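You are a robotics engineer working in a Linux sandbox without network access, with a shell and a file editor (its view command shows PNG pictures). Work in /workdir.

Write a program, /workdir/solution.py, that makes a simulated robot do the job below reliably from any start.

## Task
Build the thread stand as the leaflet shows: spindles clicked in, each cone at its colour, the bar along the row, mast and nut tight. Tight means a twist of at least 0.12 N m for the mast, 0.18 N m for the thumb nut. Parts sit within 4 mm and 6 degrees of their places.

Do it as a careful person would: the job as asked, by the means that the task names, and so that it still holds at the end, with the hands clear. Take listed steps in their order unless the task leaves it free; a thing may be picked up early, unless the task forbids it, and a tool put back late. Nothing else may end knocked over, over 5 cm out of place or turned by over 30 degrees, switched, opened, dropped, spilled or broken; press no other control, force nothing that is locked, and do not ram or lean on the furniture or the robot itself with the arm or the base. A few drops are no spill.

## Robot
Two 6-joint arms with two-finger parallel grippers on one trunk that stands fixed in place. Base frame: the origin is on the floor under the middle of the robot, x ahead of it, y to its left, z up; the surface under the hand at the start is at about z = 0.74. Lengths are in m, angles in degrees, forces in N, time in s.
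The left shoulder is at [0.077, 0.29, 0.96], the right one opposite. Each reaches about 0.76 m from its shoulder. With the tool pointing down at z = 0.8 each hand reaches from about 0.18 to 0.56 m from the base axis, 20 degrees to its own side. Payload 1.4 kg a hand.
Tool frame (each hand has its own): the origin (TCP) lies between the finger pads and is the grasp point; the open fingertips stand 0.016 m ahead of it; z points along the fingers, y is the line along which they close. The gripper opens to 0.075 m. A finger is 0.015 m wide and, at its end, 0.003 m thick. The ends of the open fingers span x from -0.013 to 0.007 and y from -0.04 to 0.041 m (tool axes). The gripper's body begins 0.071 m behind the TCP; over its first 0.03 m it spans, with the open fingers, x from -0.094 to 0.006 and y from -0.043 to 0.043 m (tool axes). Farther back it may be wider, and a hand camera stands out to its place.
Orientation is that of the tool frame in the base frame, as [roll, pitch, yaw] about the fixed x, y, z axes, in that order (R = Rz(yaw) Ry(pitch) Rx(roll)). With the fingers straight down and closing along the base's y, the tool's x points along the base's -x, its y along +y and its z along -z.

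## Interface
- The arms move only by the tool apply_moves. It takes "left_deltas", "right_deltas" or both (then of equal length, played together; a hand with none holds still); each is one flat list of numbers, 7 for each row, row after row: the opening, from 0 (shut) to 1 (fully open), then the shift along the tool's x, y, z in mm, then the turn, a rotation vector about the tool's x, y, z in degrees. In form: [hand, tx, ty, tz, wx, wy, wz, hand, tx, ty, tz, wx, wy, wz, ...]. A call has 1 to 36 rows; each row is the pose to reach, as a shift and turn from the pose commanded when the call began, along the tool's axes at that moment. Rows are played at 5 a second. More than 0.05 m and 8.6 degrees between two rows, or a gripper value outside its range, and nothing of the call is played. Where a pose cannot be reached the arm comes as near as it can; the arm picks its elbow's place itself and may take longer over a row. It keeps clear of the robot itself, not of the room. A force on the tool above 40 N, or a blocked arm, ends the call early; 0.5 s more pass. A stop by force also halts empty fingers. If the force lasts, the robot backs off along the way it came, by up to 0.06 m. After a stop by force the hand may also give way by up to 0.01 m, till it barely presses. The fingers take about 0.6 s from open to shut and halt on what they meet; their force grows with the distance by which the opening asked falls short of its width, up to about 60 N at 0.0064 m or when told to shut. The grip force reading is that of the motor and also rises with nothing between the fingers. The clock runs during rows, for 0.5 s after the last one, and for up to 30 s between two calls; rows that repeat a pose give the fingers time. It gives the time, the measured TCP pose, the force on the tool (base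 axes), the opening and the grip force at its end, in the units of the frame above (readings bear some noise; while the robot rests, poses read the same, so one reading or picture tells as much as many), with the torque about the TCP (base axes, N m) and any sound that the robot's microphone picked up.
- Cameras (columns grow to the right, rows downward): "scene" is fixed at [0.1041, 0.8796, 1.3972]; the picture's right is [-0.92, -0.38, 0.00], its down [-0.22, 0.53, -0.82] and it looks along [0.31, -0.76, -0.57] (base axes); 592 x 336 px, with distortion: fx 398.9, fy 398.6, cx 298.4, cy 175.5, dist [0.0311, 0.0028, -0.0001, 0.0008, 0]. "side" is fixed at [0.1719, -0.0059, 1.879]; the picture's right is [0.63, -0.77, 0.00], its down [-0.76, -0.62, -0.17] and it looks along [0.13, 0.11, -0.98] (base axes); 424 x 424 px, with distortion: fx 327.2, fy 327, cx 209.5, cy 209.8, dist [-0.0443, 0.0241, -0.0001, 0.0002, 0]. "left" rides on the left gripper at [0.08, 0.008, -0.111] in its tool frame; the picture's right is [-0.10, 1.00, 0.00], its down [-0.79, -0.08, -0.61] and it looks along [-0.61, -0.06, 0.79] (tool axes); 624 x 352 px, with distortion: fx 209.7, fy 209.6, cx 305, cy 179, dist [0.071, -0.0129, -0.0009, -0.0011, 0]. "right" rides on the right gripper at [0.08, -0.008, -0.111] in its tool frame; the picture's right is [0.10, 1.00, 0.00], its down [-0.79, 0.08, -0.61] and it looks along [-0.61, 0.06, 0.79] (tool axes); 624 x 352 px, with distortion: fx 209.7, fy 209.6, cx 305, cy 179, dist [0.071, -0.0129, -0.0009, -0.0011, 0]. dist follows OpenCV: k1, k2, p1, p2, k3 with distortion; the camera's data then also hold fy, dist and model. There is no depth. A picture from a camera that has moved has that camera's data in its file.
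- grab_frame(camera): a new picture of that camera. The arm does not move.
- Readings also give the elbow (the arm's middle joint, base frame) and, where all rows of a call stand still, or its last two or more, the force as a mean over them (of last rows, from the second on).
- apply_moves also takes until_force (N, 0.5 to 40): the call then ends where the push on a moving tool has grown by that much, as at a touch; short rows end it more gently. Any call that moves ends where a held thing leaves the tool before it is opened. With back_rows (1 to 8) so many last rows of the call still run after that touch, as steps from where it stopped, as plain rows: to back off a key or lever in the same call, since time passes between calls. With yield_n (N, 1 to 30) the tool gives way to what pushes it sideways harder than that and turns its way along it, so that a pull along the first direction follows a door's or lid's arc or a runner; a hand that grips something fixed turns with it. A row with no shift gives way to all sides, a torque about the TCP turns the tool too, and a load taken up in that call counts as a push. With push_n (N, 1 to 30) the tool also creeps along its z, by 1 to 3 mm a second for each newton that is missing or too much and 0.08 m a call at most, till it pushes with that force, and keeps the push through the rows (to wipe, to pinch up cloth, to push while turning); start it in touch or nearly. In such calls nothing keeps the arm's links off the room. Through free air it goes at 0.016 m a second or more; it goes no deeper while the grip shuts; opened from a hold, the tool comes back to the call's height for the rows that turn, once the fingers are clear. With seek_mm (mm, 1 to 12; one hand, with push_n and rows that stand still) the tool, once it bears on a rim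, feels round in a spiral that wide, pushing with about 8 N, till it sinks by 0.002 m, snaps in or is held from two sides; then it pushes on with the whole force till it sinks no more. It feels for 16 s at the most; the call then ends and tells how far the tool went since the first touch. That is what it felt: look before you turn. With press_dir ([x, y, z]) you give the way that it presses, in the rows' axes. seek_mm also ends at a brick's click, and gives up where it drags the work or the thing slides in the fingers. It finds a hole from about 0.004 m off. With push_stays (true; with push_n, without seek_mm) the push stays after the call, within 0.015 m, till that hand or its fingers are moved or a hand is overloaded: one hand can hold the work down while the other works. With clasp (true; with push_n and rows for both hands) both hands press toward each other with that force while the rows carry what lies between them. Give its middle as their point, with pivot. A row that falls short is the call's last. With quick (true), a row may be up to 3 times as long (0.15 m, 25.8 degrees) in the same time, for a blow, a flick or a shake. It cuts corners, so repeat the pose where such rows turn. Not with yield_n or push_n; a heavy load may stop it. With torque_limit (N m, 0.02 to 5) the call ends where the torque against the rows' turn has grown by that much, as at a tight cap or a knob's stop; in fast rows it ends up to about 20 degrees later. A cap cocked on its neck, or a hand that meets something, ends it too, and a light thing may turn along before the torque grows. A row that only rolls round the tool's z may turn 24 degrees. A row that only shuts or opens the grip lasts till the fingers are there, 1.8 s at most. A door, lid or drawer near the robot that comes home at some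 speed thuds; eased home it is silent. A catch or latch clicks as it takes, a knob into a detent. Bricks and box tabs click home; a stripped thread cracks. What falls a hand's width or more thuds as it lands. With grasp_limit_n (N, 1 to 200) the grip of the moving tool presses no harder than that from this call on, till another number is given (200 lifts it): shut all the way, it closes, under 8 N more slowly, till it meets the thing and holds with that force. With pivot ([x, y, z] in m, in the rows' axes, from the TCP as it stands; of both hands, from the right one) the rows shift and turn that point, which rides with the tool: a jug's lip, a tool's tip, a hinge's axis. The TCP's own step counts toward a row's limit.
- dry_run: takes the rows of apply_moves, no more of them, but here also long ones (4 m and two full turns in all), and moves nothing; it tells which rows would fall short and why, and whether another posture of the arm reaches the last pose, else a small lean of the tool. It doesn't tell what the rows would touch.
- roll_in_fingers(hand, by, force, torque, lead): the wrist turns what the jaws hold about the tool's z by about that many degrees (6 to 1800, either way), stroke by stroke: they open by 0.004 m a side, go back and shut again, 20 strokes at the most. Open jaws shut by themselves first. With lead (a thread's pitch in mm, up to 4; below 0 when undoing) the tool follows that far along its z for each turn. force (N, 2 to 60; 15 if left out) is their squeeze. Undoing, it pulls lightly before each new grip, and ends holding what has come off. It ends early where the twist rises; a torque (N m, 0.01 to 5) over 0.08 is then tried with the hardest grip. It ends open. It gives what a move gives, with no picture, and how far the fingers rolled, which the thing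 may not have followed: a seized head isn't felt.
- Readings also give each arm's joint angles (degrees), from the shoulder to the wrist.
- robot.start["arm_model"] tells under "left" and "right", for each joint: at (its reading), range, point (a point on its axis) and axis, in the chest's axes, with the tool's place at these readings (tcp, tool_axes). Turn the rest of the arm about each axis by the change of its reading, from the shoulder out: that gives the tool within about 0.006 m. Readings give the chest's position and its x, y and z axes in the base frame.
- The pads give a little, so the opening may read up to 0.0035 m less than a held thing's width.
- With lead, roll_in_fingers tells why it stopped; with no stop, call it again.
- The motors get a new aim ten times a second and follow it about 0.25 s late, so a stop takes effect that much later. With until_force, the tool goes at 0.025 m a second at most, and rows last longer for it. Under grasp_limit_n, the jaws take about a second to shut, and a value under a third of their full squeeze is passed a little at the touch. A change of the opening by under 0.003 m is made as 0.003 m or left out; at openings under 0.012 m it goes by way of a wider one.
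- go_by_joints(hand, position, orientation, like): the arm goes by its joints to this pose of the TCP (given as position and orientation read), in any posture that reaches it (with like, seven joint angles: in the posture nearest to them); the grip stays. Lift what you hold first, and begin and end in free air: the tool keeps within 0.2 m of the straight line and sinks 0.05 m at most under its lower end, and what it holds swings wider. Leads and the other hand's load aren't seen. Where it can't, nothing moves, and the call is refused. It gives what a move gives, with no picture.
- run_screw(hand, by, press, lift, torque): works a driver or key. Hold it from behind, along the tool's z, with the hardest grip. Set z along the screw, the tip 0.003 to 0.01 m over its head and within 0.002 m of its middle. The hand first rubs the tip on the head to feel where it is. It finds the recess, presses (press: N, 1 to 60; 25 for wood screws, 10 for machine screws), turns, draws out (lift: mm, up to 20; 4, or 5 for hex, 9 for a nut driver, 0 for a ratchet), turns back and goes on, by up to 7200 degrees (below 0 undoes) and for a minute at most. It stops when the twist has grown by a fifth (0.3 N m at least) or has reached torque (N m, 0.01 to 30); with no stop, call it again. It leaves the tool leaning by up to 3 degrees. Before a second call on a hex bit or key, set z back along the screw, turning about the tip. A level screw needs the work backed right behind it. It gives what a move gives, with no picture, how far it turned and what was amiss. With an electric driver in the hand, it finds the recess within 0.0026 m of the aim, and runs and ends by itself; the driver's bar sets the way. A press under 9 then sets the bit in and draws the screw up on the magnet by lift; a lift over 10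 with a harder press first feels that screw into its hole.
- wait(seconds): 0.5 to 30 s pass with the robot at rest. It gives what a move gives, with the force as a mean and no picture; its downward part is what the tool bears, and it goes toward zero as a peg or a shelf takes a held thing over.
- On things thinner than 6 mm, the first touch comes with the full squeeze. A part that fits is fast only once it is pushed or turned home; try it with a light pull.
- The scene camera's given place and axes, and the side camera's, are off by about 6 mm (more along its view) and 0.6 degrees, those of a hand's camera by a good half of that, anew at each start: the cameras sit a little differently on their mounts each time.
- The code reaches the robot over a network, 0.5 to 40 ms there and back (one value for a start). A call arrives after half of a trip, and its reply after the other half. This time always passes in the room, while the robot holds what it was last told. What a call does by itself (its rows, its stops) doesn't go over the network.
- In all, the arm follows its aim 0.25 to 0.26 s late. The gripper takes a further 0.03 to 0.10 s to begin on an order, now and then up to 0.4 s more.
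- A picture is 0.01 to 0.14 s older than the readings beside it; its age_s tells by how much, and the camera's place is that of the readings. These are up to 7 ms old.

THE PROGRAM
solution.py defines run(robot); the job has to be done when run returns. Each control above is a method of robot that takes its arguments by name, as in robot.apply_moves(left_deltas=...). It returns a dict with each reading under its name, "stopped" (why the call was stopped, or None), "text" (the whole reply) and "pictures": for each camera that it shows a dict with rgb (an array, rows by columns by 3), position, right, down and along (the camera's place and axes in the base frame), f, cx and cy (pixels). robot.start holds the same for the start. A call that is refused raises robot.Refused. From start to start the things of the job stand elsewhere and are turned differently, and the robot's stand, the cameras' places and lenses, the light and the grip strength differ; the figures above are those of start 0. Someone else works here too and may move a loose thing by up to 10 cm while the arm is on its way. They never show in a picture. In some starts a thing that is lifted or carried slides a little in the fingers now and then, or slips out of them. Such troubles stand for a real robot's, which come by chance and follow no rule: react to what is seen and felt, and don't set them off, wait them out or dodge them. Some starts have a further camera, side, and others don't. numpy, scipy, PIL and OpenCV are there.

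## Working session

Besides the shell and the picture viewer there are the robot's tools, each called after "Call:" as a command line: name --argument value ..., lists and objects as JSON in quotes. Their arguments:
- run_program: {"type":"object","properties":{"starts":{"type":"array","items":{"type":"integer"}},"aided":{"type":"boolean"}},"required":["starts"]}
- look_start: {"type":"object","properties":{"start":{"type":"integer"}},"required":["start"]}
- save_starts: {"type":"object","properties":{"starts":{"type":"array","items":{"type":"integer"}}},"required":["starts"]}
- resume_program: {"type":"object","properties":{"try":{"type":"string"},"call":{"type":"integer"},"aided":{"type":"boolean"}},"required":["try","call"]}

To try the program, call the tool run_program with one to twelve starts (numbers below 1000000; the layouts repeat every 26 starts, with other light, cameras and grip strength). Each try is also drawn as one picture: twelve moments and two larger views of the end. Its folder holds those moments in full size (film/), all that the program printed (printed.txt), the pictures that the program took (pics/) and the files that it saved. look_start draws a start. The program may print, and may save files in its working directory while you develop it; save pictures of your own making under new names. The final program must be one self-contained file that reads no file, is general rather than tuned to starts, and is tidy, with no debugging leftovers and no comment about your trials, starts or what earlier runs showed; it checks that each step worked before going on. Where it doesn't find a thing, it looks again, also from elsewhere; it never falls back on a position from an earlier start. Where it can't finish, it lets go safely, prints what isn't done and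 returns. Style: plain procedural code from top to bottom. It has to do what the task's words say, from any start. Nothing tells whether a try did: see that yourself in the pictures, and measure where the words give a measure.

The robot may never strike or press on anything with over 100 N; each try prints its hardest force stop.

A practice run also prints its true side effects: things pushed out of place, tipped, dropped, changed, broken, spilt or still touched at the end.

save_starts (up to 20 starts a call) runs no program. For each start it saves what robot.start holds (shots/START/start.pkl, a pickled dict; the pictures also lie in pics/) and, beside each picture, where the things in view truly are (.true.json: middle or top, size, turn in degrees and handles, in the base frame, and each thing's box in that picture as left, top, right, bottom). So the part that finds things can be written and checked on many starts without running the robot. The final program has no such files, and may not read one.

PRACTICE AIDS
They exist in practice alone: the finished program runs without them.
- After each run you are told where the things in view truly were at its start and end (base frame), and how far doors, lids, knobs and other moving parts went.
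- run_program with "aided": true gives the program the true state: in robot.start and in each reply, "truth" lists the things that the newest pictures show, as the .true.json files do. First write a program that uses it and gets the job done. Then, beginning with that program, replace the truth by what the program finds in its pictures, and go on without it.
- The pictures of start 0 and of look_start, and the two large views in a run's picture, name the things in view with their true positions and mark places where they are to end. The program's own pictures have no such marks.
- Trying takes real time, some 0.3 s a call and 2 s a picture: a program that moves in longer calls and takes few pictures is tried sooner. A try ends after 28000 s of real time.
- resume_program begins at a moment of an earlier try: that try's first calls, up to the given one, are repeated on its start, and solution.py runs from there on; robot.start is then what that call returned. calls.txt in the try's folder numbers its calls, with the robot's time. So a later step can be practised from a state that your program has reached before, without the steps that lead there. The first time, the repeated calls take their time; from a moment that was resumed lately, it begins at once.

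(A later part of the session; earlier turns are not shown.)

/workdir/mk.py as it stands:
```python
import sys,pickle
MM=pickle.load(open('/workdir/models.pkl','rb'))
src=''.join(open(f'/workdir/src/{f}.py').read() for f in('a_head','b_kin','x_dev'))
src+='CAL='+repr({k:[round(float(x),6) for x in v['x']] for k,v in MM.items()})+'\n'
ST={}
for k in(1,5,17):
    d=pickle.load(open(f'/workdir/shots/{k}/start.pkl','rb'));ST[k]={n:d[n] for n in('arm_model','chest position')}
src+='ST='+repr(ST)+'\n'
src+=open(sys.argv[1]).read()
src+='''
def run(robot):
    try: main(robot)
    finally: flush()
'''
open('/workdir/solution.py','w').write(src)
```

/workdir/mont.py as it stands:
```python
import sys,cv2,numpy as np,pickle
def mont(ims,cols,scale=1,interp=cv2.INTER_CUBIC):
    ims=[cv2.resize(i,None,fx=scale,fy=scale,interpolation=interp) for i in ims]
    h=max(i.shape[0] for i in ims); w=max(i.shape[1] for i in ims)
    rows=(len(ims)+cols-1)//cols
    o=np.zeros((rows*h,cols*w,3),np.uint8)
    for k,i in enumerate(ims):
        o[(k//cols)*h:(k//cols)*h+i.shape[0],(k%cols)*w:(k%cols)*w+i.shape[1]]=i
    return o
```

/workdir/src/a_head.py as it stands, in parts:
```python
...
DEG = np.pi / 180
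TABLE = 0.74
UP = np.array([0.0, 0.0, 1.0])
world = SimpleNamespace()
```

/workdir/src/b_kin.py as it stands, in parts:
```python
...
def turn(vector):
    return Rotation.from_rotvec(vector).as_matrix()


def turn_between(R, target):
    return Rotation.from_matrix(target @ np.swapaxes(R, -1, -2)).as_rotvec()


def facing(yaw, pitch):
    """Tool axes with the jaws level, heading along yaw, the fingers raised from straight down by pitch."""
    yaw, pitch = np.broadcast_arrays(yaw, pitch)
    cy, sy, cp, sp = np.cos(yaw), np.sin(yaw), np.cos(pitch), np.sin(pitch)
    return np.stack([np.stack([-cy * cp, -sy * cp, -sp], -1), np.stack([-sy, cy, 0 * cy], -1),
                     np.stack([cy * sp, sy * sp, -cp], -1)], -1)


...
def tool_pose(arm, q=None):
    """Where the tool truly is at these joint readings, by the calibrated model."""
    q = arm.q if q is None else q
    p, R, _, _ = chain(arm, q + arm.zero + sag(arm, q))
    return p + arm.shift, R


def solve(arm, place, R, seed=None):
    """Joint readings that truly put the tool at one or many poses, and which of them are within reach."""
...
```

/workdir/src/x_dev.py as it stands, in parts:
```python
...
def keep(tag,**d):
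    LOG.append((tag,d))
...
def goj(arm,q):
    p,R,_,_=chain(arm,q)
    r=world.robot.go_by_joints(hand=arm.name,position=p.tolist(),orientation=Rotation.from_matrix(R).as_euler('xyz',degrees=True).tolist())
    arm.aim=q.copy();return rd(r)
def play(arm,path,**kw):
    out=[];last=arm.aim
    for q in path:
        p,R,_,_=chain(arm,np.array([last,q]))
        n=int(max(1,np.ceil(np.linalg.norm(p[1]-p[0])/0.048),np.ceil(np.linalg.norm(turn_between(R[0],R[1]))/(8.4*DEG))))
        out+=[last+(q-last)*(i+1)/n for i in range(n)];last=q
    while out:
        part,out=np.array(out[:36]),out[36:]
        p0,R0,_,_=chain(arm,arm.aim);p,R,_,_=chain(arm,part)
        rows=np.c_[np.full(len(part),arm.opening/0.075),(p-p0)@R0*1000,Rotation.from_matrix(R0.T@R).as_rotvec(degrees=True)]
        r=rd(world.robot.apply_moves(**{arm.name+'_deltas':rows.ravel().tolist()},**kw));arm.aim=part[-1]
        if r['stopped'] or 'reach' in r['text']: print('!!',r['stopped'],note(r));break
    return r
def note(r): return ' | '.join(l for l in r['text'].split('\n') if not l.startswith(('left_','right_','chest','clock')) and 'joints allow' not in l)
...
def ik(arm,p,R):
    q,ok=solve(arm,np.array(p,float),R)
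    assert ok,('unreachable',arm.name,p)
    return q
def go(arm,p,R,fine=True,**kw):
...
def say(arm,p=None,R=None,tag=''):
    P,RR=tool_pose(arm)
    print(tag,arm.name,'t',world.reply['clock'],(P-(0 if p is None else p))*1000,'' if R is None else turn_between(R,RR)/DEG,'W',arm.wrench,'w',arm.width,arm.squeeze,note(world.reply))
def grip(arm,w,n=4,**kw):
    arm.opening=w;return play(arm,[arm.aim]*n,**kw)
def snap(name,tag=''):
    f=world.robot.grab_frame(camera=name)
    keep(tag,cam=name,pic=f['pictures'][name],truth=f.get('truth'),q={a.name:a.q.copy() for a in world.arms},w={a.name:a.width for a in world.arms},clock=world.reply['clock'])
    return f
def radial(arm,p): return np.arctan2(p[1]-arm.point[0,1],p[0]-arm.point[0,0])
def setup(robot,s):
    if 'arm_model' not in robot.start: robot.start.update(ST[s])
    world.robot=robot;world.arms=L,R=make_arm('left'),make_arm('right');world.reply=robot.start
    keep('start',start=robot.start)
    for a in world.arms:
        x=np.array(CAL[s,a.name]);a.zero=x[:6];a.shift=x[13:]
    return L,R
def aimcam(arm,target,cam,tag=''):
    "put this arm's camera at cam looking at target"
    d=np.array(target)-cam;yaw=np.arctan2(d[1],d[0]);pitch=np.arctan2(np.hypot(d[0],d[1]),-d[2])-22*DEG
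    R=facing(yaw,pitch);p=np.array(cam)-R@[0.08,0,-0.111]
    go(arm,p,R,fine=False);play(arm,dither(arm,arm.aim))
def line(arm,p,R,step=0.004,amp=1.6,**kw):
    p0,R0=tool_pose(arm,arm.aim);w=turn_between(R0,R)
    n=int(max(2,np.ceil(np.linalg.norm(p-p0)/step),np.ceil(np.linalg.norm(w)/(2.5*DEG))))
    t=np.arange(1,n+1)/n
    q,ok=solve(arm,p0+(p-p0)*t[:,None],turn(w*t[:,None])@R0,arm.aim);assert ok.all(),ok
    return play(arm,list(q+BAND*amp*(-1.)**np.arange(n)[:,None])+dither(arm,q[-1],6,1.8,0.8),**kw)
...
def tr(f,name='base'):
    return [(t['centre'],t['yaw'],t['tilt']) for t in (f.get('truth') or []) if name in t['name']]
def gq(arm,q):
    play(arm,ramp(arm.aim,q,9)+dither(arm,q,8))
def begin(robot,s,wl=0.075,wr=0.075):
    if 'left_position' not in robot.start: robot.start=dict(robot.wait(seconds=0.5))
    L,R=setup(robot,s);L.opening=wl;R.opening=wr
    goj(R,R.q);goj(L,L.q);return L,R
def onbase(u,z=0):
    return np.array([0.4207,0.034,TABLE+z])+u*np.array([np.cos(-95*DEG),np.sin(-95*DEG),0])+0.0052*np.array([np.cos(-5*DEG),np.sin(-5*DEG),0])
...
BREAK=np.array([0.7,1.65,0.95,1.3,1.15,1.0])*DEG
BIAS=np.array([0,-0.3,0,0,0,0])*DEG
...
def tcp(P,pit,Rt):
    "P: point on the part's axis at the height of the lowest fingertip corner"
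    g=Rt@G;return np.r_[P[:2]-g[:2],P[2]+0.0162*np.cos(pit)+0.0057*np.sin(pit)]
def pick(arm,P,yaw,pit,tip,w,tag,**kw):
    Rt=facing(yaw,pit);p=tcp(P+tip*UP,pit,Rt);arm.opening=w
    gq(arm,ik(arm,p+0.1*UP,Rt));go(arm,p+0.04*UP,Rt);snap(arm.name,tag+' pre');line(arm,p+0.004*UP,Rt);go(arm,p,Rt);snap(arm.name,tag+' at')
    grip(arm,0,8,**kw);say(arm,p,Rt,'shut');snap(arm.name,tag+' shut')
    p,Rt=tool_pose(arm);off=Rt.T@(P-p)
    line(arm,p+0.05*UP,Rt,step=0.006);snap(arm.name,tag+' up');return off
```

```bash
cd /workdir && cut -c1-190 runs/024_start1/printed.txt | head -30; cat show.py; python - <<'E'
import pickle
L=pickle.load(open('runs/024_start1/log.pkl','rb'))
print([(i,t,d.get('cam')) for i,(t,d) in enumerate(L)])
E
```

```text
 right t 695.0 [-0.6  -0.51 -1.02] [ 0.07  0.06 -0.23] W [ 0.4   0.5   0.5   0.   -0.01  0.  ] w 0.0398 0.0 
 right t 705.3 [ 0.15 -0.13 -0.54] [-0.01 -0.06 -0.03] W [-0.3  -1.   -0.5   0.05 -0.02  0.  ] w 0.0398 0.0 
shut right t 707.7 [ 0.15  0.16 -0.54] [ 0.02 -0.06 -0.05] W [ 0.1   0.5  -0.6   0.01  0.05  0.  ] w 0.0186 59.1 
 right t 733.4 [-0.41 -0.19 -0.48] [-0.05 -0.    0.16] W [-0.2   0.2  -1.    0.    0.01 -0.02] w 0.0186 59.1 
[([0.612, -0.39, 0.747], -3.0, 0), ([0.415, -0.105, 0.867], 123.0, 0)] [ 0.41 -0.11  0.74]
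dish peck 0 [-0.94 -1.13 -5.67] [-2.3 -1.5  3.2] 
0.09 right t 743.0 [ 0.42  0.73 19.29] [ 0.6  -0.77 -0.38] W [-2.9  -1.6   8.9  -0.07  0.17 -0.04] w 0.0184 59.0 
0.07 right t 746.0 [ 2.07  2.13 33.94] [ 1.34 -1.67 -0.39] W [-7.9  -3.5  17.9  -0.08  0.12 -0.03] w 0.0176 59.0 
0.06 right t 748.6 [ 2.08  2.55 42.32] [ 1.73 -1.94 -0.6 ] W [-10.3   -7.3   24.3   -0.03   0.14  -0.03] w 0.0175 58.7 
!! stopped in row 8 (right hand): the force on the tool passed its limit at 42 N (the readings are from after the stop); the commanded pose is now the measured one stops so far: 1, the harde
0.038 right t 750.6 [ 2.04  2.31 67.16] [ 2.66 -2.34 -0.67] W [-2.9  -2.6   8.7   0.08 -0.08 -0.01] w 0.0174 59.2 stops so far: 1, the hardest at 42 N | stopped in row 8 (right hand): the fo
0.030000000000000002 right t 752.9 [ 1.94  2.33 74.78] [ 2.7  -2.29 -0.74] W [-4.8  -2.9  10.5   0.    0.1  -0.01] w 0.0174 59.1 stops so far: 1, the hardest at 42 N
[([0.612, -0.39, 0.747], -3.0, 0), ([0.413, -0.106, 0.781], 102.0, 0), ([0.292, -0.207, 0.747], -73.0, 0), ([0.296, -0.322, 0.747], -163.0, 0)] [([0.421, 0.034, 0.755], -95.0, 0)]
 right t 786.0 [ 0.01  0.44 -0.77] [0.08 0.   0.1 ] W [-1.2  -0.7  -0.4   0.05  0.03  0.01] w 0.0504 0.0 stops so far: 1, the hardest at 42 N
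 right t 801.7 [-3.44 -1.42 -2.28] [-0.06  0.24 -0.02] W [-1.8  -0.8   0.2   0.02  0.03 -0.02] w 0.0504 0.2 stops so far: 1, the hardest at 42 N
shut right t 804.3 [-3.36 -1.31 -2.19] [-0.05  0.21  0.03] W [-1.3  -0.6   0.3   0.01  0.02 -0.01] w 0.0298 58.6 stops so far: 1, the hardest at 42 N
 right t 830.5 [-1.98 -0.43 -0.56] [-0.14  0.13  0.03] W [ 0.    0.3  -0.1   0.01  0.02  0.01] w 0.0294 59.3 stops so far: 1, the hardest at 42 N
[([0.49, 0.332, 0.761], 42.0, 0), ([0.559, 0.234, 0.761], 79.0, 0)] [ 0.41 -0.11  0.74]
adapter peck 0 [ 85.42  20.18 -35.05] [ 0.2 -0.6  1.4] stops so far: 1, the hardest at 42 N
0.09 right t 849.4 [-0.19 -1.77 55.31] [ 1.78 -1.23 -0.92] W [ 0.5   0.7  -0.1   0.    0.03 -0.04] w 0.029 58.6 stops so far: 1, the hardest at 42 N
0.07 right t 852.4 [-0.1  -1.73 54.94] [ 1.48 -0.82 -1.12] W [ 1.9   0.4   0.1  -0.03  0.01  0.01] w 0.029 59.2 stops so far: 1, the hardest at 42 N
0.06 right t 855.0 [-0.18 -1.13 56.6 ] [ 1.57 -0.96 -1.03] W [ 1.7   1.1   0.2  -0.01  0.09 -0.05] w 0.029 58.6 stops so far: 1, the hardest at 42 N
0.053 right t 857.4 [ 0.59 -1.3  62.57] [ 1.8  -1.58 -1.  ] W [-0.3  -1.2   3.2  -0.03  0.06 -0.01] w 0.029 59.0 stops so far: 1, the hardest at 42 N
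0.045 right t 859.7 [ 0.85 -0.89 69.84] [ 2.06 -2.04 -0.96] W [-2.2  -1.    6.2  -0.14  0.13  0.  ] w 0.029 59.0 stops so far: 1, the hardest at 42 N
[([0.49, 0.332, 0.761], 42.0, 0), ([0.559, 0.234, 0.761], 79.0, 0), ([0.571, 0.159, 0.761], -15.0, 0), ([0.413, -0.105, 0.809], -107.0, 0)] [([0.421, 0.034, 0.755], -95.0, 0)]
import sys,pickle,cv2,glob,numpy as np
from mont import mont
run=sorted(glob.glob(f'runs/{sys.argv[1]}*'))[0]
L=[(t,d) for t,d in pickle.load(open(run+'/log.pkl','rb')) if 'pic' in d]
sel=eval(sys.argv[2]) if len(sys.argv)>2 else range(len(L))
ims=[]
for i in sel:
    t,d=L[i];im=d['pic']['rgb'][...,::-1].copy()
    if d['cam'] in('left','right'): im=im[::-1,::-1].copy()
    cv2.putText(im,f"{i} {d['cam']} {t}",(5,20),0,0.6,(0,0,255),2);ims.append(im)
cv2.imwrite('v/a.png',mont(ims,int(sys.argv[3]) if len(sys.argv)>3 else 3,float(sys.argv[4]) if len(sys.argv)>4 else 1));print(len(L))
[(0, 'start', None), (1, 'dish pre', 'right'), (2, 'dish at', 'right'), (3, 'dish shut', 'right'), (4, 'dish up', 'right'), (5, 'dish over', 'right'), (6, 'dish', 'left'), (7, 'dish peck', 'right'), (8, 'dish seated', 'right'), (9, 'dish off', 'right'), (10, 'dish', 'left'), (11, 'adapter pre', 'right'), (12, 'adapter at', 'right'), (13, 'adapter shut', 'right'), (14, 'adapter up', 'right'), (15, 'adapter over', 'right'), (16, 'adapter', 'left'), (17, 'adapter peck', 'right'), (18, 'adapter seated', 'right'), (19, 'adapter off', 'right'), (20, 'adapter', 'left')]
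```

```bash
cd /workdir && python show.py 024 "[1,2,3,4,6,7,12,14,16,17,18,9]" 3 1
```

```text
20
```

View /workdir/v/a.png

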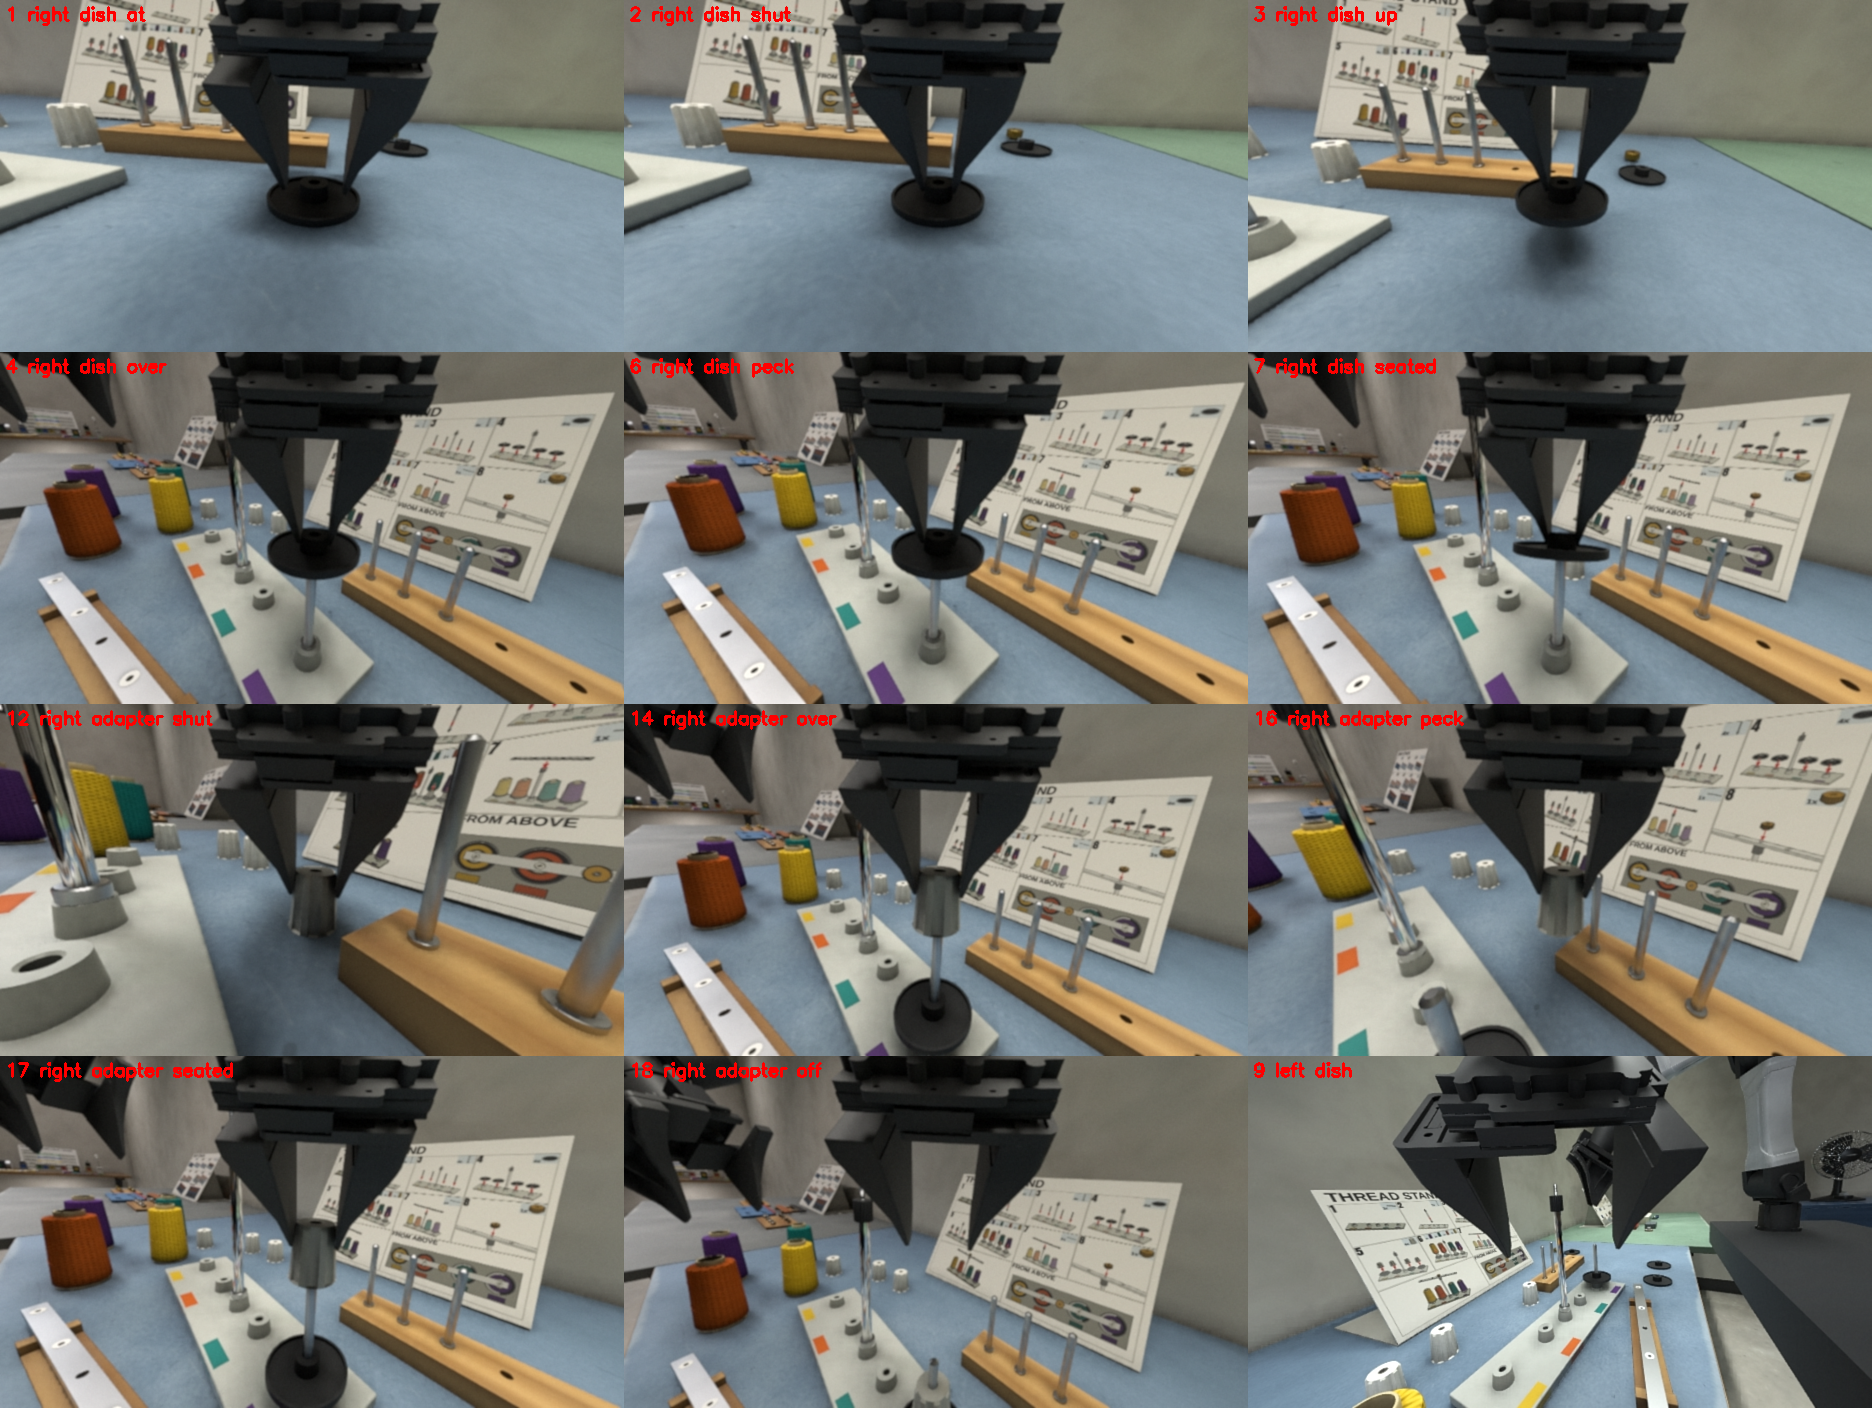

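```bash
cd /workdir && cat crop.py; python crop.py 024 "[4,6,7,14,17,18]" "(230,130,160,200)" 6 2; cp v/a.png v/b.png; python crop.py 024 "[12,16]" "(140,0,400,352)" 2 2.3
```

```text
import sys,pickle,cv2,glob,numpy as np
from mont import mont
run=sorted(glob.glob(f'runs/{sys.argv[1]}*'))[0]
L=[(t,d) for t,d in pickle.load(open(run+'/log.pkl','rb')) if 'pic' in d]
x,y,w,h=eval(sys.argv[3]);ims=[]
for i in eval(sys.argv[2]):
    t,d=L[i];im=d['pic']['rgb'][...,::-1].copy()
    if d['cam'] in('left','right'): im=im[::-1,::-1].copy()
    im=cv2.resize(im[y:y+h,x:x+w],None,fx=float(sys.argv[5]),fy=float(sys.argv[5]),interpolation=cv2.INTER_CUBIC)
    cv2.putText(im,f"{i} {t}",(5,20),0,0.6,(0,0,255),2);ims.append(im)
cv2.imwrite('v/a.png',mont(ims,int(sys.argv[4])))
```

View /workdir/v/b.png

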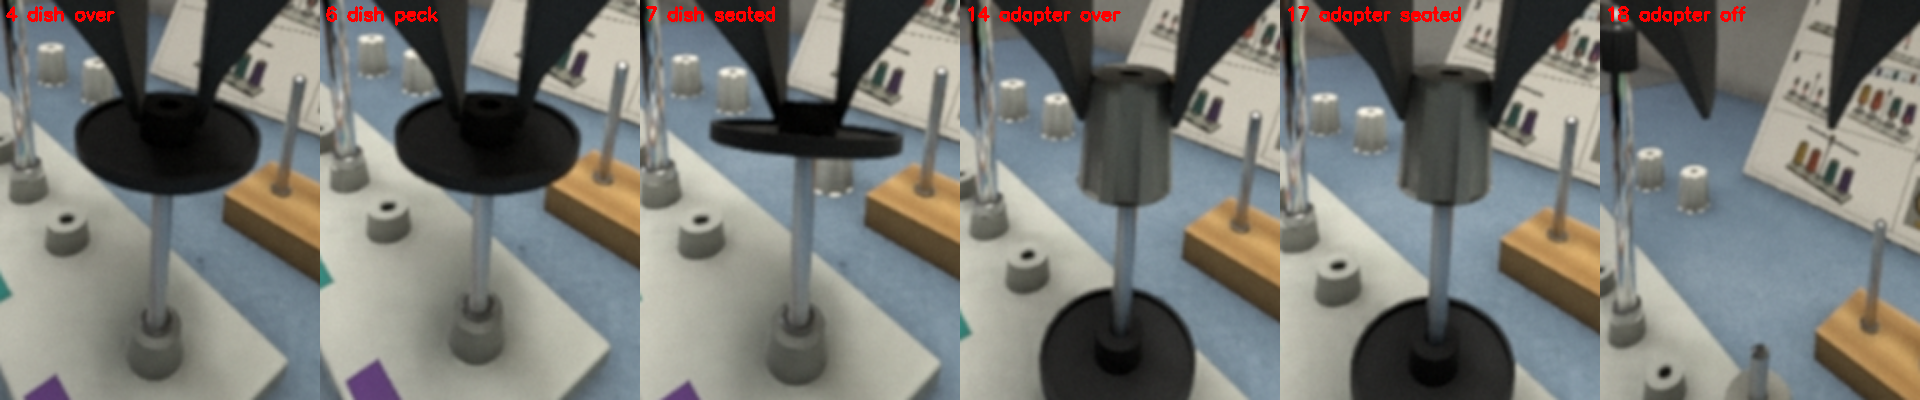

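View /workdir/v/a.png

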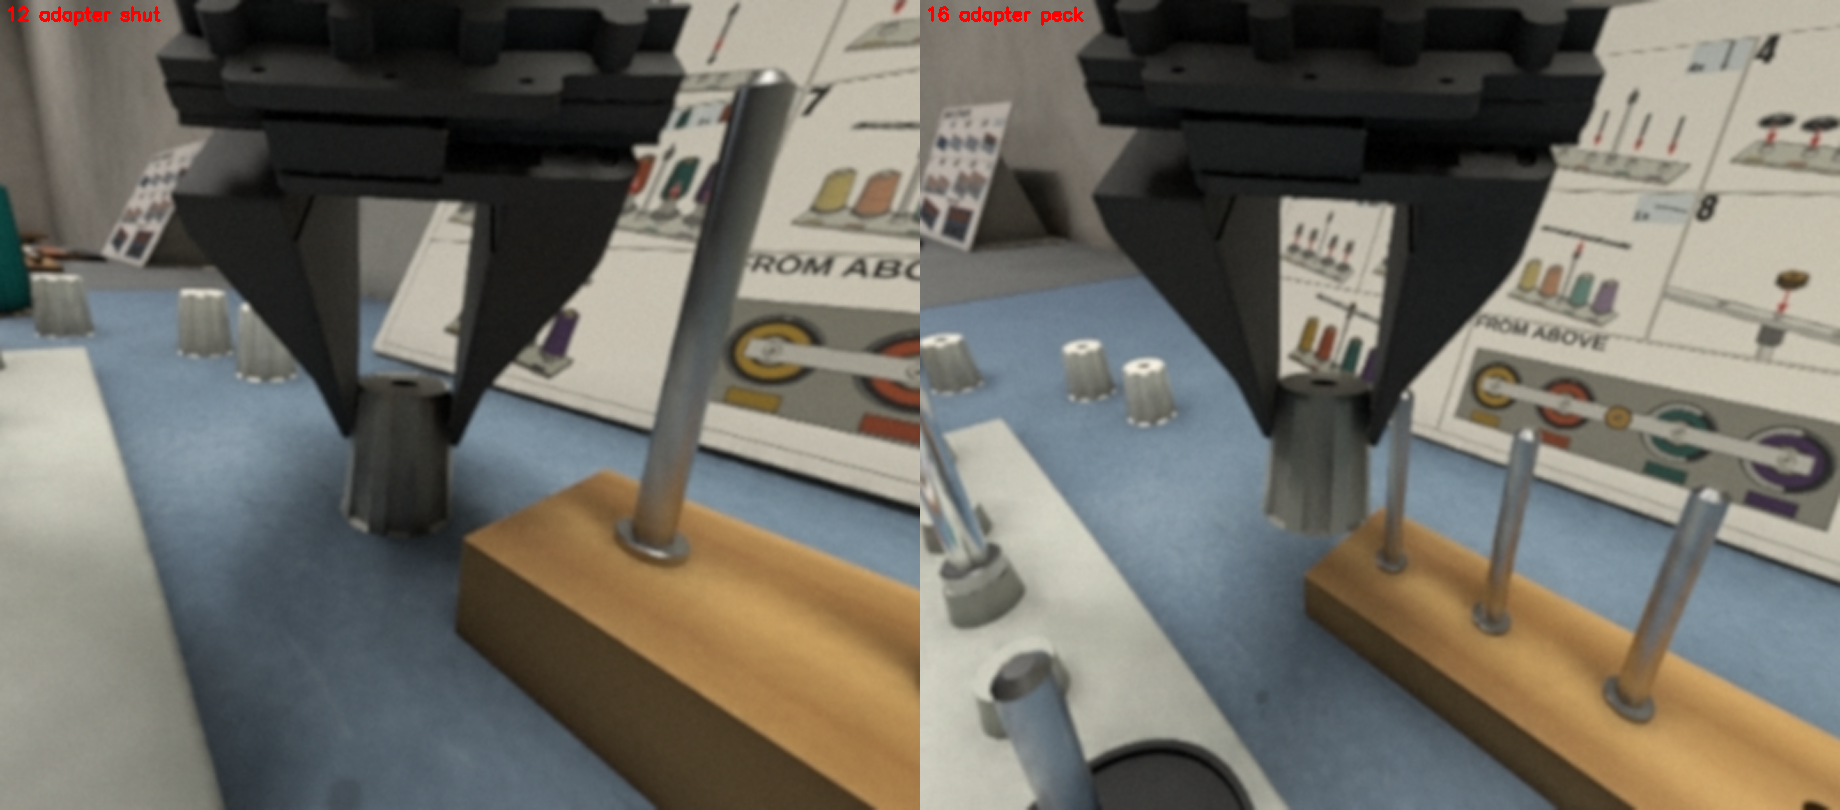

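```bash
cd /workdir && tail -3 runs/024_start1/calls.txt | cut -c1-200; grep -i -n "thud\|heard" runs/024_start1/* 2>/dev/null | head; python - <<'E'
import re
s=open('src/x_dev.py').read()
s=s.replace("""print('!!',r['stopped'],note(r));break""","""print('!!',r['stopped'],note(r));goj(arm,arm.q);break
        if 'heard' in r['text']: print('HEARD',note(r))""")
open('src/x_dev.py','w').write(s)
E
cat > e10.py <<'E'
def main(robot):
    t0=time.time()
    L,R=begin(robot,1,wr=0.041)
    S=onbase(0.14);M=onbase(0)
    p,Rt=tool_pose(R);line(R,np.r_[p[:2]+[0.0,-0.06],0.98],Rt,step=0.02);gq(R,ik(R,[0.35,-0.42,0.96],facing(0,30*DEG)))
    # cone with the left hand
    P=np.array([0.317,0.444,TABLE]);pit=45*DEG
    p,Rt=tool_pose(L);print(p);gq(L,ik(L,[0.3,0.35,1.02],facing(20*DEG,30*DEG)))
    Rt=facing(radial(L,P),pit);p=tcp(P+0.075*UP,pit,Rt)
    gq(L,ik(L,p+0.12*UP,Rt));go(L,p+0.06*UP,Rt);snap('left','cone pre');line(L,p+0.004*UP,Rt);go(L,p,Rt);snap('left','cone at')
    grip(L,0,12,grasp_limit_n=15);say(L,p,Rt,'shut');snap('left','cone shut')
    p,Rt=tool_pose(L);off=Rt.T@(P-p)
    line(L,p+0.15*UP,Rt,step=0.008);say(L,p+0.15*UP,Rt,'up');print(tr(snap('left','cone up'),'purple'))
    Rp=facing(-60*DEG,pit)
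    gq(L,ik(L,[0.33,0.1,1.08],facing(-40*DEG,pit)));gq(L,ik(L,[0.38,-0.12,1.08],Rp));say(L)
    snap('scene','cone carry')
    aimcam(R,S+0.1*UP,[0.33,-0.40,0.98]);snap('right','cone carry')
    print(tr(snap('left','cone carry'),'purple'),tool_pose(L)[0]+tool_pose(L)[1]@off)
    Rp=facing(-75*DEG,pit)
    print(solve(L,S+0.13*UP-Rp@off,Rp),solve(L,S+0.035*UP-Rp@off,Rp))
    print(time.time()-t0)
E
python mk.py e10.py
```

```text
320 868.1 s apply_moves
321 868.1 s grab_frame
322 868.1 s grab_frame
```

Call:
resume_program --try "024_start1" --call 322 --aided true

```text
start 1: the program ran to its end; ended at 940 s after 25 calls; force stops 1, the hardest at 42 N; side effects: ts cone3 is still touched; picture: runs/025_start1/film.png
truly, at the start (base frame, m): thread stand base middle [0.42, 0.034, 0.755], turned -95.0 degrees; cone dish middle [0.612, -0.39, 0.747], turned -3.0 degrees; cone adapter middle [0.49, 0.332, 0.761], turned 42.0 degrees; yellow thread cone middle [0.413, 0.294, 0.796], turned -100.0 degrees; cone dish middle [0.452, -0.289, 0.747], turned 85.0 degrees; cone adapter middle [0.559, 0.234, 0.761], turned 79.0 degrees; orange thread cone middle [0.3, 0.273, 0.796], turned -170.0 degrees; cone dish middle [0.292, -0.207, 0.747], turned -73.0 degrees; cone adapter middle [0.571, 0.159, 0.761], turned -15.0 degrees; teal thread cone middle [0.453, 0.437, 0.796], turned -162.0 degrees; cone dish middle [0.296, -0.322, 0.747], turned -163.0 degrees; cone adapter middle [0.537, -0.014, 0.761], turned -90.0 degrees; purple thread cone middle [0.317, 0.444, 0.796], turned -152.0 degrees; thread guide bar middle [0.294, 0.025, 0.758], turned -78.0 degrees; spindle middle [0.545, -0.088, 0.799], turned -88.0 degrees; spindle middle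 [0.547, -0.133, 0.799], turned -88.0 degrees
truly, at the end (base frame, m): thread stand base middle [0.421, 0.034, 0.755], turned -95.0 degrees; cone dish middle [0.612, -0.39, 0.747], turned -3.0 degrees; cone adapter middle [0.49, 0.332, 0.761], turned 42.0 degrees; yellow thread cone middle [0.413, 0.294, 0.796], turned -100.0 degrees; cone dish middle [0.413, -0.106, 0.781], turned 104.0 degrees; cone adapter middle [0.559, 0.234, 0.761], turned 79.0 degrees; orange thread cone middle [0.3, 0.273, 0.796], turned -170.0 degrees; cone dish middle [0.292, -0.207, 0.747], turned -73.0 degrees; cone adapter middle [0.571, 0.159, 0.761], turned -15.0 degrees; teal thread cone middle [0.453, 0.437, 0.796], turned -162.0 degrees; cone dish middle [0.296, -0.322, 0.747], turned -163.0 degrees; cone adapter middle [0.413, -0.105, 0.809], turned 118.0 degrees; purple thread cone middle [0.382, -0.121, 1.039], turned 120.0 degrees; thread guide bar middle [0.294, 0.025, 0.758], turned -78.0 degrees; spindle middle [0.545, -0.088, 0.799], turned -89.0 degrees; spindle middle [0.546, -0.133, 0.799], turned -89.0 degrees
[0.32 0.21 0.94]
 left t 894.7 [-0.02 -0.07 -0.11] [0.04 0.14 0.05] W [0.2  0.5  0.1  0.01 0.01 0.01] w 0.075 0.1 stops so far: 1, the hardest at 42 N
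 left t 908.7 [-0.25  0.06  0.28] [ 0.1  -0.16  0.02] W [-0.2  -0.1  -0.3   0.    0.02  0.04] w 0.075 0.1 stops so far: 1, the hardest at 42 N
shut left t 913.3 [-0.17  0.06  0.29] [ 0.07 -0.18  0.03] W [ 0.3  -0.7   0.7   0.01 -0.02  0.01] w 0.053 12.3 stops so far: 1, the hardest at 42 N
up left t 919.1 [-2.63 -1.06 -4.88] [-0.5   1.13  0.25] W [ 1.3  -0.5  -0.5   0.   -0.03  0.01] w 0.053 11.7 stops so far: 1, the hardest at 42 N
[([0.316, 0.445, 0.942], -152.0, 1)]
 left t 930.6 [ 380.03 -115.39 1076.31]  W [-1.4   0.8  -2.2  -0.01 -0.02  0.02] w 0.053 12.2 stops so far: 1, the hardest at 42 N
 right t 937.0 [-1.26 -4.79 -1.69] [-1.17 -0.07 -1.32] W [-1.    1.5  -1.5  -0.02  0.02 -0.04] w 0.041 0.0 stops so far: 1, the hardest at 42 N
[([0.382, -0.121, 1.039], 120.0, 1)] [ 0.38 -0.12  0.99]
(array([ 0.74,  0.63,  1.22,  0.68,  1.19, -0.44]), array(True)) (array([ 0.74,  0.71,  1.47,  0.35,  1.19, -0.44]), array(True))
45.8449273109436
```

```bash
cd /workdir && python show.py 025 "[0,1,3,4,5,6]" 3 1; cat > e10.py <<'E'
def main(robot):
    t0=time.time()
    L,R=begin(robot,1,wl=0,wr=0.041)
    S=onbase(0.14);M=onbase(0);pit=45*DEG
    p,Rt=tool_pose(L);off=Rt.T@(np.array([0.382,-0.121,1.039-0.0565])-p);print(off)
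    Rp=facing(-55*DEG,pit)
    line(L,S+0.135*UP-Rp@off,Rp,step=0.015);go(L,S+0.125*UP-Rp@off,Rp);snap('left','cone over');snap('right','cone over')
    for z in(0.10,0.08,0.065,0.055,0.045,0.038,0.03):
        line(L,S+z*UP-Rp@off,Rp);say(L,S+z*UP-Rp@off,Rp,z);print(tr(snap('right','cone %g'%z),'purple'))
        if L.wrench[2]>4:break
    snap('left','cone seated');grip(L,0.07,8,grasp_limit_n=200);line(L,S+0.14*UP-Rp@off,Rp,step=0.008);print(tr(snap('left','cone off'),'purple'),tr(snap('right','off'),'purple'))
    gq(L,ik(L,[0.33,0.0,1.08],Rp));gq(L,ik(L,[0.3,0.35,1.02],facing(20*DEG,30*DEG)))
    # bar with the right hand
    P=np.array([0.294,0.025,TABLE]);pit=30*DEG
    gq(R,ik(R,[0.28,-0.2,1.0],facing(50*DEG,pit)))
    off=pick(R,P,102*DEG,pit,0.012,0.04,'bar')
    p,Rt=tool_pose(R);line(R,np.r_[p[:2],1.03],Rt,step=0.01)
    off=off+Rt.T@(0.014*UP)
    Rp=facing(85*DEG,pit)
    line(R,M+0.275*UP-Rp@off,Rp,step=0.01);go(R,M+0.255*UP-Rp@off,Rp);print(tr(snap('right','bar over'),'bar'),M)
    aimcam(L,M+0.23*UP,[0.25,0.3,1.05]);print(tr(snap('left','bar over'),'bar'))
    print(off,time.time()-t0)
E
python mk.py e10.py
```

```text
7
```

View /workdir/v/a.png

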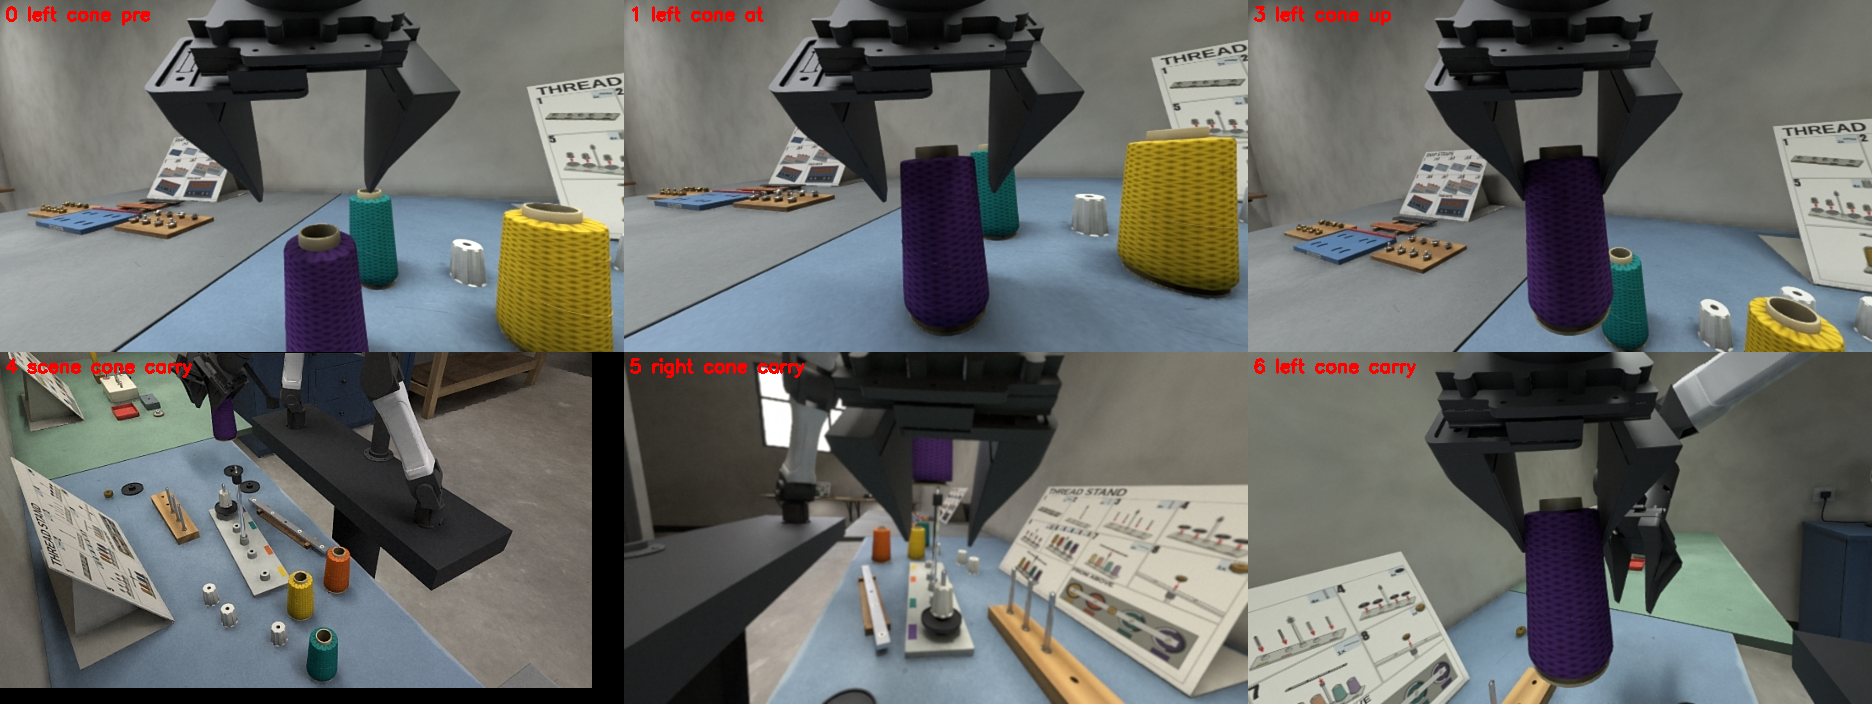

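Call:
resume_program --try "025_start1" --call 347 --aided true

```text
start 1: the program ran to its end; ended at 1071 s after 56 calls; force stops 0; side effects: ts bar is still touched; picture: runs/026_start1/film.png
truly, at the start (base frame, m): thread stand base middle [0.42, 0.034, 0.755], turned -95.0 degrees; cone dish middle [0.612, -0.39, 0.747], turned -3.0 degrees; cone adapter middle [0.49, 0.332, 0.761], turned 42.0 degrees; yellow thread cone middle [0.413, 0.294, 0.796], turned -100.0 degrees; cone dish middle [0.452, -0.289, 0.747], turned 85.0 degrees; cone adapter middle [0.559, 0.234, 0.761], turned 79.0 degrees; orange thread cone middle [0.3, 0.273, 0.796], turned -170.0 degrees; cone dish middle [0.292, -0.207, 0.747], turned -73.0 degrees; cone adapter middle [0.571, 0.159, 0.761], turned -15.0 degrees; teal thread cone middle [0.453, 0.437, 0.796], turned -162.0 degrees; cone dish middle [0.296, -0.322, 0.747], turned -163.0 degrees; cone adapter middle [0.537, -0.014, 0.761], turned -90.0 degrees; purple thread cone middle [0.317, 0.444, 0.796], turned -152.0 degrees; thread guide bar middle [0.294, 0.025, 0.758], turned -78.0 degrees; spindle middle [0.545, -0.088, 0.799], turned -88.0 degrees; spindle middle [0.547, -0.133, 0.799], turned -88.0 degrees
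truly, at the end (base frame, m): thread stand base middle [0.421, 0.034, 0.755], turned -95.0 degrees; cone dish middle [0.612, -0.39, 0.747], turned -3.0 degrees; cone adapter middle [0.49, 0.332, 0.761], turned 42.0 degrees; yellow thread cone middle [0.413, 0.294, 0.796], turned -100.0 degrees; cone dish middle [0.413, -0.106, 0.781], turned 104.0 degrees; cone adapter middle [0.559, 0.234, 0.761], turned 79.0 degrees; orange thread cone middle [0.3, 0.273, 0.796], turned -170.0 degrees; cone dish middle [0.292, -0.207, 0.747], turned -73.0 degrees; cone adapter middle [0.571, 0.159, 0.761], turned -15.0 degrees; teal thread cone middle [0.453, 0.437, 0.796], turned -162.0 degrees; cone dish middle [0.296, -0.322, 0.747], turned -163.0 degrees; cone adapter middle [0.413, -0.106, 0.809], turned 123.0 degrees; purple thread cone middle [0.413, -0.106, 0.834], turned 124.0 degrees; thread guide bar middle [0.424, 0.036, 0.999], turned -95.0 degrees; spindle middle [0.545, -0.088, 0.799], turned -89.0 degrees; spindle middle [0.546, -0.133, 0.799], turned -89.0 degrees
[ 0.06 -0.    0.07]
 left t 957.1 [0.73 0.27 0.88] [-0.15 -0.22  0.1 ] W [ 0.9  -0.6  -1.3   0.    0.    0.04] w 0.053 12.3 stops so far: 1, the hardest at 42 N
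0.1 left t 961.7 [ -3.27   2.97 -10.2 ] [1.53 1.48 0.3 ] W [-0.1  -0.5   0.    0.03  0.03  0.02] w 0.053 12.6 stops so far: 1, the hardest at 42 N
[([0.41, -0.099, 0.887], 124.0, 2)]
0.08 left t 964.7 [-4.22  3.72 -7.32] [1.45 1.53 0.39] W [ 0.3  -1.6  -0.7   0.    0.04  0.02] w 0.053 12.6 stops so far: 1, the hardest at 42 N
[([0.409, -0.099, 0.87], 124.0, 3)]
0.065 left t 967.5 [-4.11  3.7  -0.13] [0.84 0.85 0.28] W [-0.4  -1.4  -0.7   0.09  0.    0.04] w 0.053 12.5 stops so far: 1, the hardest at 42 N
[([0.41, -0.099, 0.862], 124.0, 4)]
0.055 left t 970.1 [-5.16  4.53 -9.39] [1.58 1.63 0.34] W [ 0.3  -1.6  -0.7   0.02  0.07  0.  ] w 0.053 12.8 stops so far: 1, the hardest at 42 N
[([0.41, -0.1, 0.843], 124.0, 10)]
0.045 left t 972.7 [-4.56  3.29 -3.83] [1.14 1.34 0.38] W [ 0.8  -0.9   0.1   0.03  0.1   0.02] w 0.053 11.9 stops so far: 1, the hardest at 42 N
[([0.41, -0.101, 0.839], 124.0, 9)]
0.038 left t 975.1 [-4.2   2.55  1.03] [0.73 0.94 0.23] W [-1.5   0.4  -0.3   0.02  0.05  0.06] w 0.053 12.0 stops so far: 1, the hardest at 42 N
[([0.411, -0.102, 0.837], 124.0, 9)]
0.03 left t 977.5 [-2.93  1.02  6.33] [0.26 0.47 0.23] W [-0.5   0.2   1.8   0.05  0.07  0.01] w 0.053 12.1 stops so far: 1, the hardest at 42 N
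[([0.412, -0.103, 0.834], 124.0, 7)]
[([0.412, -0.106, 0.834], 124.0, 4)] [([0.412, -0.106, 0.834], 124.0, 4)]
 right t 1018.9 [-0.22 -0.17 -0.33] [-0.01  0.03  0.03] W [-1.1  -0.9  -0.5   0.02 -0.02 -0.02] w 0.041 0.1 stops so far: 1, the hardest at 42 N
 right t 1032.0 [-0.2  -0.17 -0.35] [ 0.   -0.08 -0.04] W [ 0.7   0.8   0.   -0.04  0.    0.01] w 0.041 0.0 stops so far: 1, the hardest at 42 N
shut right t 1034.4 [-0.42  0.15 -0.38] [ 0.03 -0.12  0.03] W [ 0.6 -1.1  1.   0.   0.   0. ] w 0.0175 58.8 stops so far: 1, the hardest at 42 N
 right t 1061.9 [ 0.39 -0.24 -1.26] [-0.18  0.15 -0.12] W [2.5  2.4  0.4  0.   0.01 0.01] w 0.0175 59.0 stops so far: 1, the hardest at 42 N
[([0.424, 0.036, 0.998], -95.0, 0)] [0.43 0.03 0.74]
 left t 1067.7 [ 1.09  5.69 -3.21] [0.91 2.12 2.2 ] W [2.   0.4  0.7  0.04 0.03 0.03] w 0.0701 0.0 stops so far: 1, the hardest at 42 N
[([0.424, 0.036, 0.999], -95.0, 0)]
[ 0.   -0.    0.01] 94.73093032836914
```

```bash
cd /workdir && cat >> src/x_dev.py <<'E'
def glide(arm,path,learn=True,hold=2,**kw):
    if not hasattr(arm,'lag'): arm.lag=np.array([BIAS-BREAK*0.8,BIAS+BREAK*0.8])
    path=np.atleast_2d(path);q0=arm.q.copy();d=np.diff(np.vstack([q0,path]),axis=0)
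    live=np.abs(d).sum(0)>0.05*DEG
    up=d>0;mid=arm.lag.mean(0)
    lead=np.where(live,np.where(up,arm.lag[1],arm.lag[0]),mid)
    cmd=path+lead
    r=play(arm,[q0+lead[0]]+list(cmd)+[cmd[-1]]*hold+[path[-1]+mid],**kw)
    if learn and not r['stopped']:
        seen=cmd[-1]-arm.q
        for j in np.flatnonzero(live): arm.lag[int(up[-1,j]),j]+=0.8*(seen[j]-arm.lag[int(up[-1,j]),j])
    keep('glide',name=arm.name,q0=q0,goal=path[-1],cmd=cmd[-1],q=arm.q.copy(),up=up[-1],live=live,n=len(path),hold=hold,clock=r['clock'],last=d[-1])
    return r
def slide(arm,p,R,step=0.005,**kw):
    p0,R0=tool_pose(arm);w=turn_between(R0,R)
    n=int(max(1,np.ceil(np.linalg.norm(p-p0)/step),np.ceil(np.linalg.norm(w)/(step*600*DEG))))
    t=np.arange(1,n+1)/n
    q,ok=solve(arm,p0+(p-p0)*t[:,None],turn(w*t[:,None])@R0,arm.q);assert ok.all(),ok
    return glide(arm,q,**kw)
def err(arm,p,R):
    P,RR=tool_pose(arm);return np.r_[(P-p)*1000,np.linalg.norm(turn_between(R,RR))/DEG]
E
cat > e11.py <<'E'
def main(robot):
    s=[k for k in ST if np.allclose(ST[k]['arm_model']['left']['tcp'],robot.start['arm_model']['left']['tcp'])][0]
    L,R=setup(robot,s);rng=np.random.default_rng(0)
    for A in(L,R):
        p,Rt=tool_pose(A);sg=1 if A is L else -1
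        slide(A,np.r_[p[:2],1.05],facing(radial(A,p),25*DEG),step=0.02)
        for P,yaw,pit in(([0.42,0.3*sg,1.03],0,35),([0.40,0.1*sg,1.04],-60*sg,45),([0.58,0.3*sg,1.03],20*sg,55)):
            P=np.array(P);Rt=facing(yaw*DEG,pit*DEG);t=time.time()
            slide(A,P,Rt,step=0.03);e=[err(A,P,Rt)]
            for k in range(3): slide(A,P,Rt);e.append(err(A,P,Rt))
            print(A.name,'arrive',*e,world.reply['clock'],round(time.time()-t,1))
            for dz,step in((0.01,0.004),(0.02,0.004),(0.03,0.01),(0.04,0.01),(-0.03,0.01),(-0.07,0.02)):
                P=P-dz*UP;slide(A,P,Rt,step=step);print('  dz',dz,err(A,P,Rt),end='')
            print()
            for i in range(3):
                P=P+rng.normal(size=3)*0.0015;e=[]
                for k in range(3): slide(A,P,Rt,hold=1+i);e.append(err(A,P,Rt))
                print('  small',*e)
            print('  lag',A.lag.ravel()/DEG)
        slide(A,np.array([0.3,0.4*sg,1.05]),facing(0,25*DEG),step=0.03)
E
python mk.py e11.py
```

```text
(no output)
```

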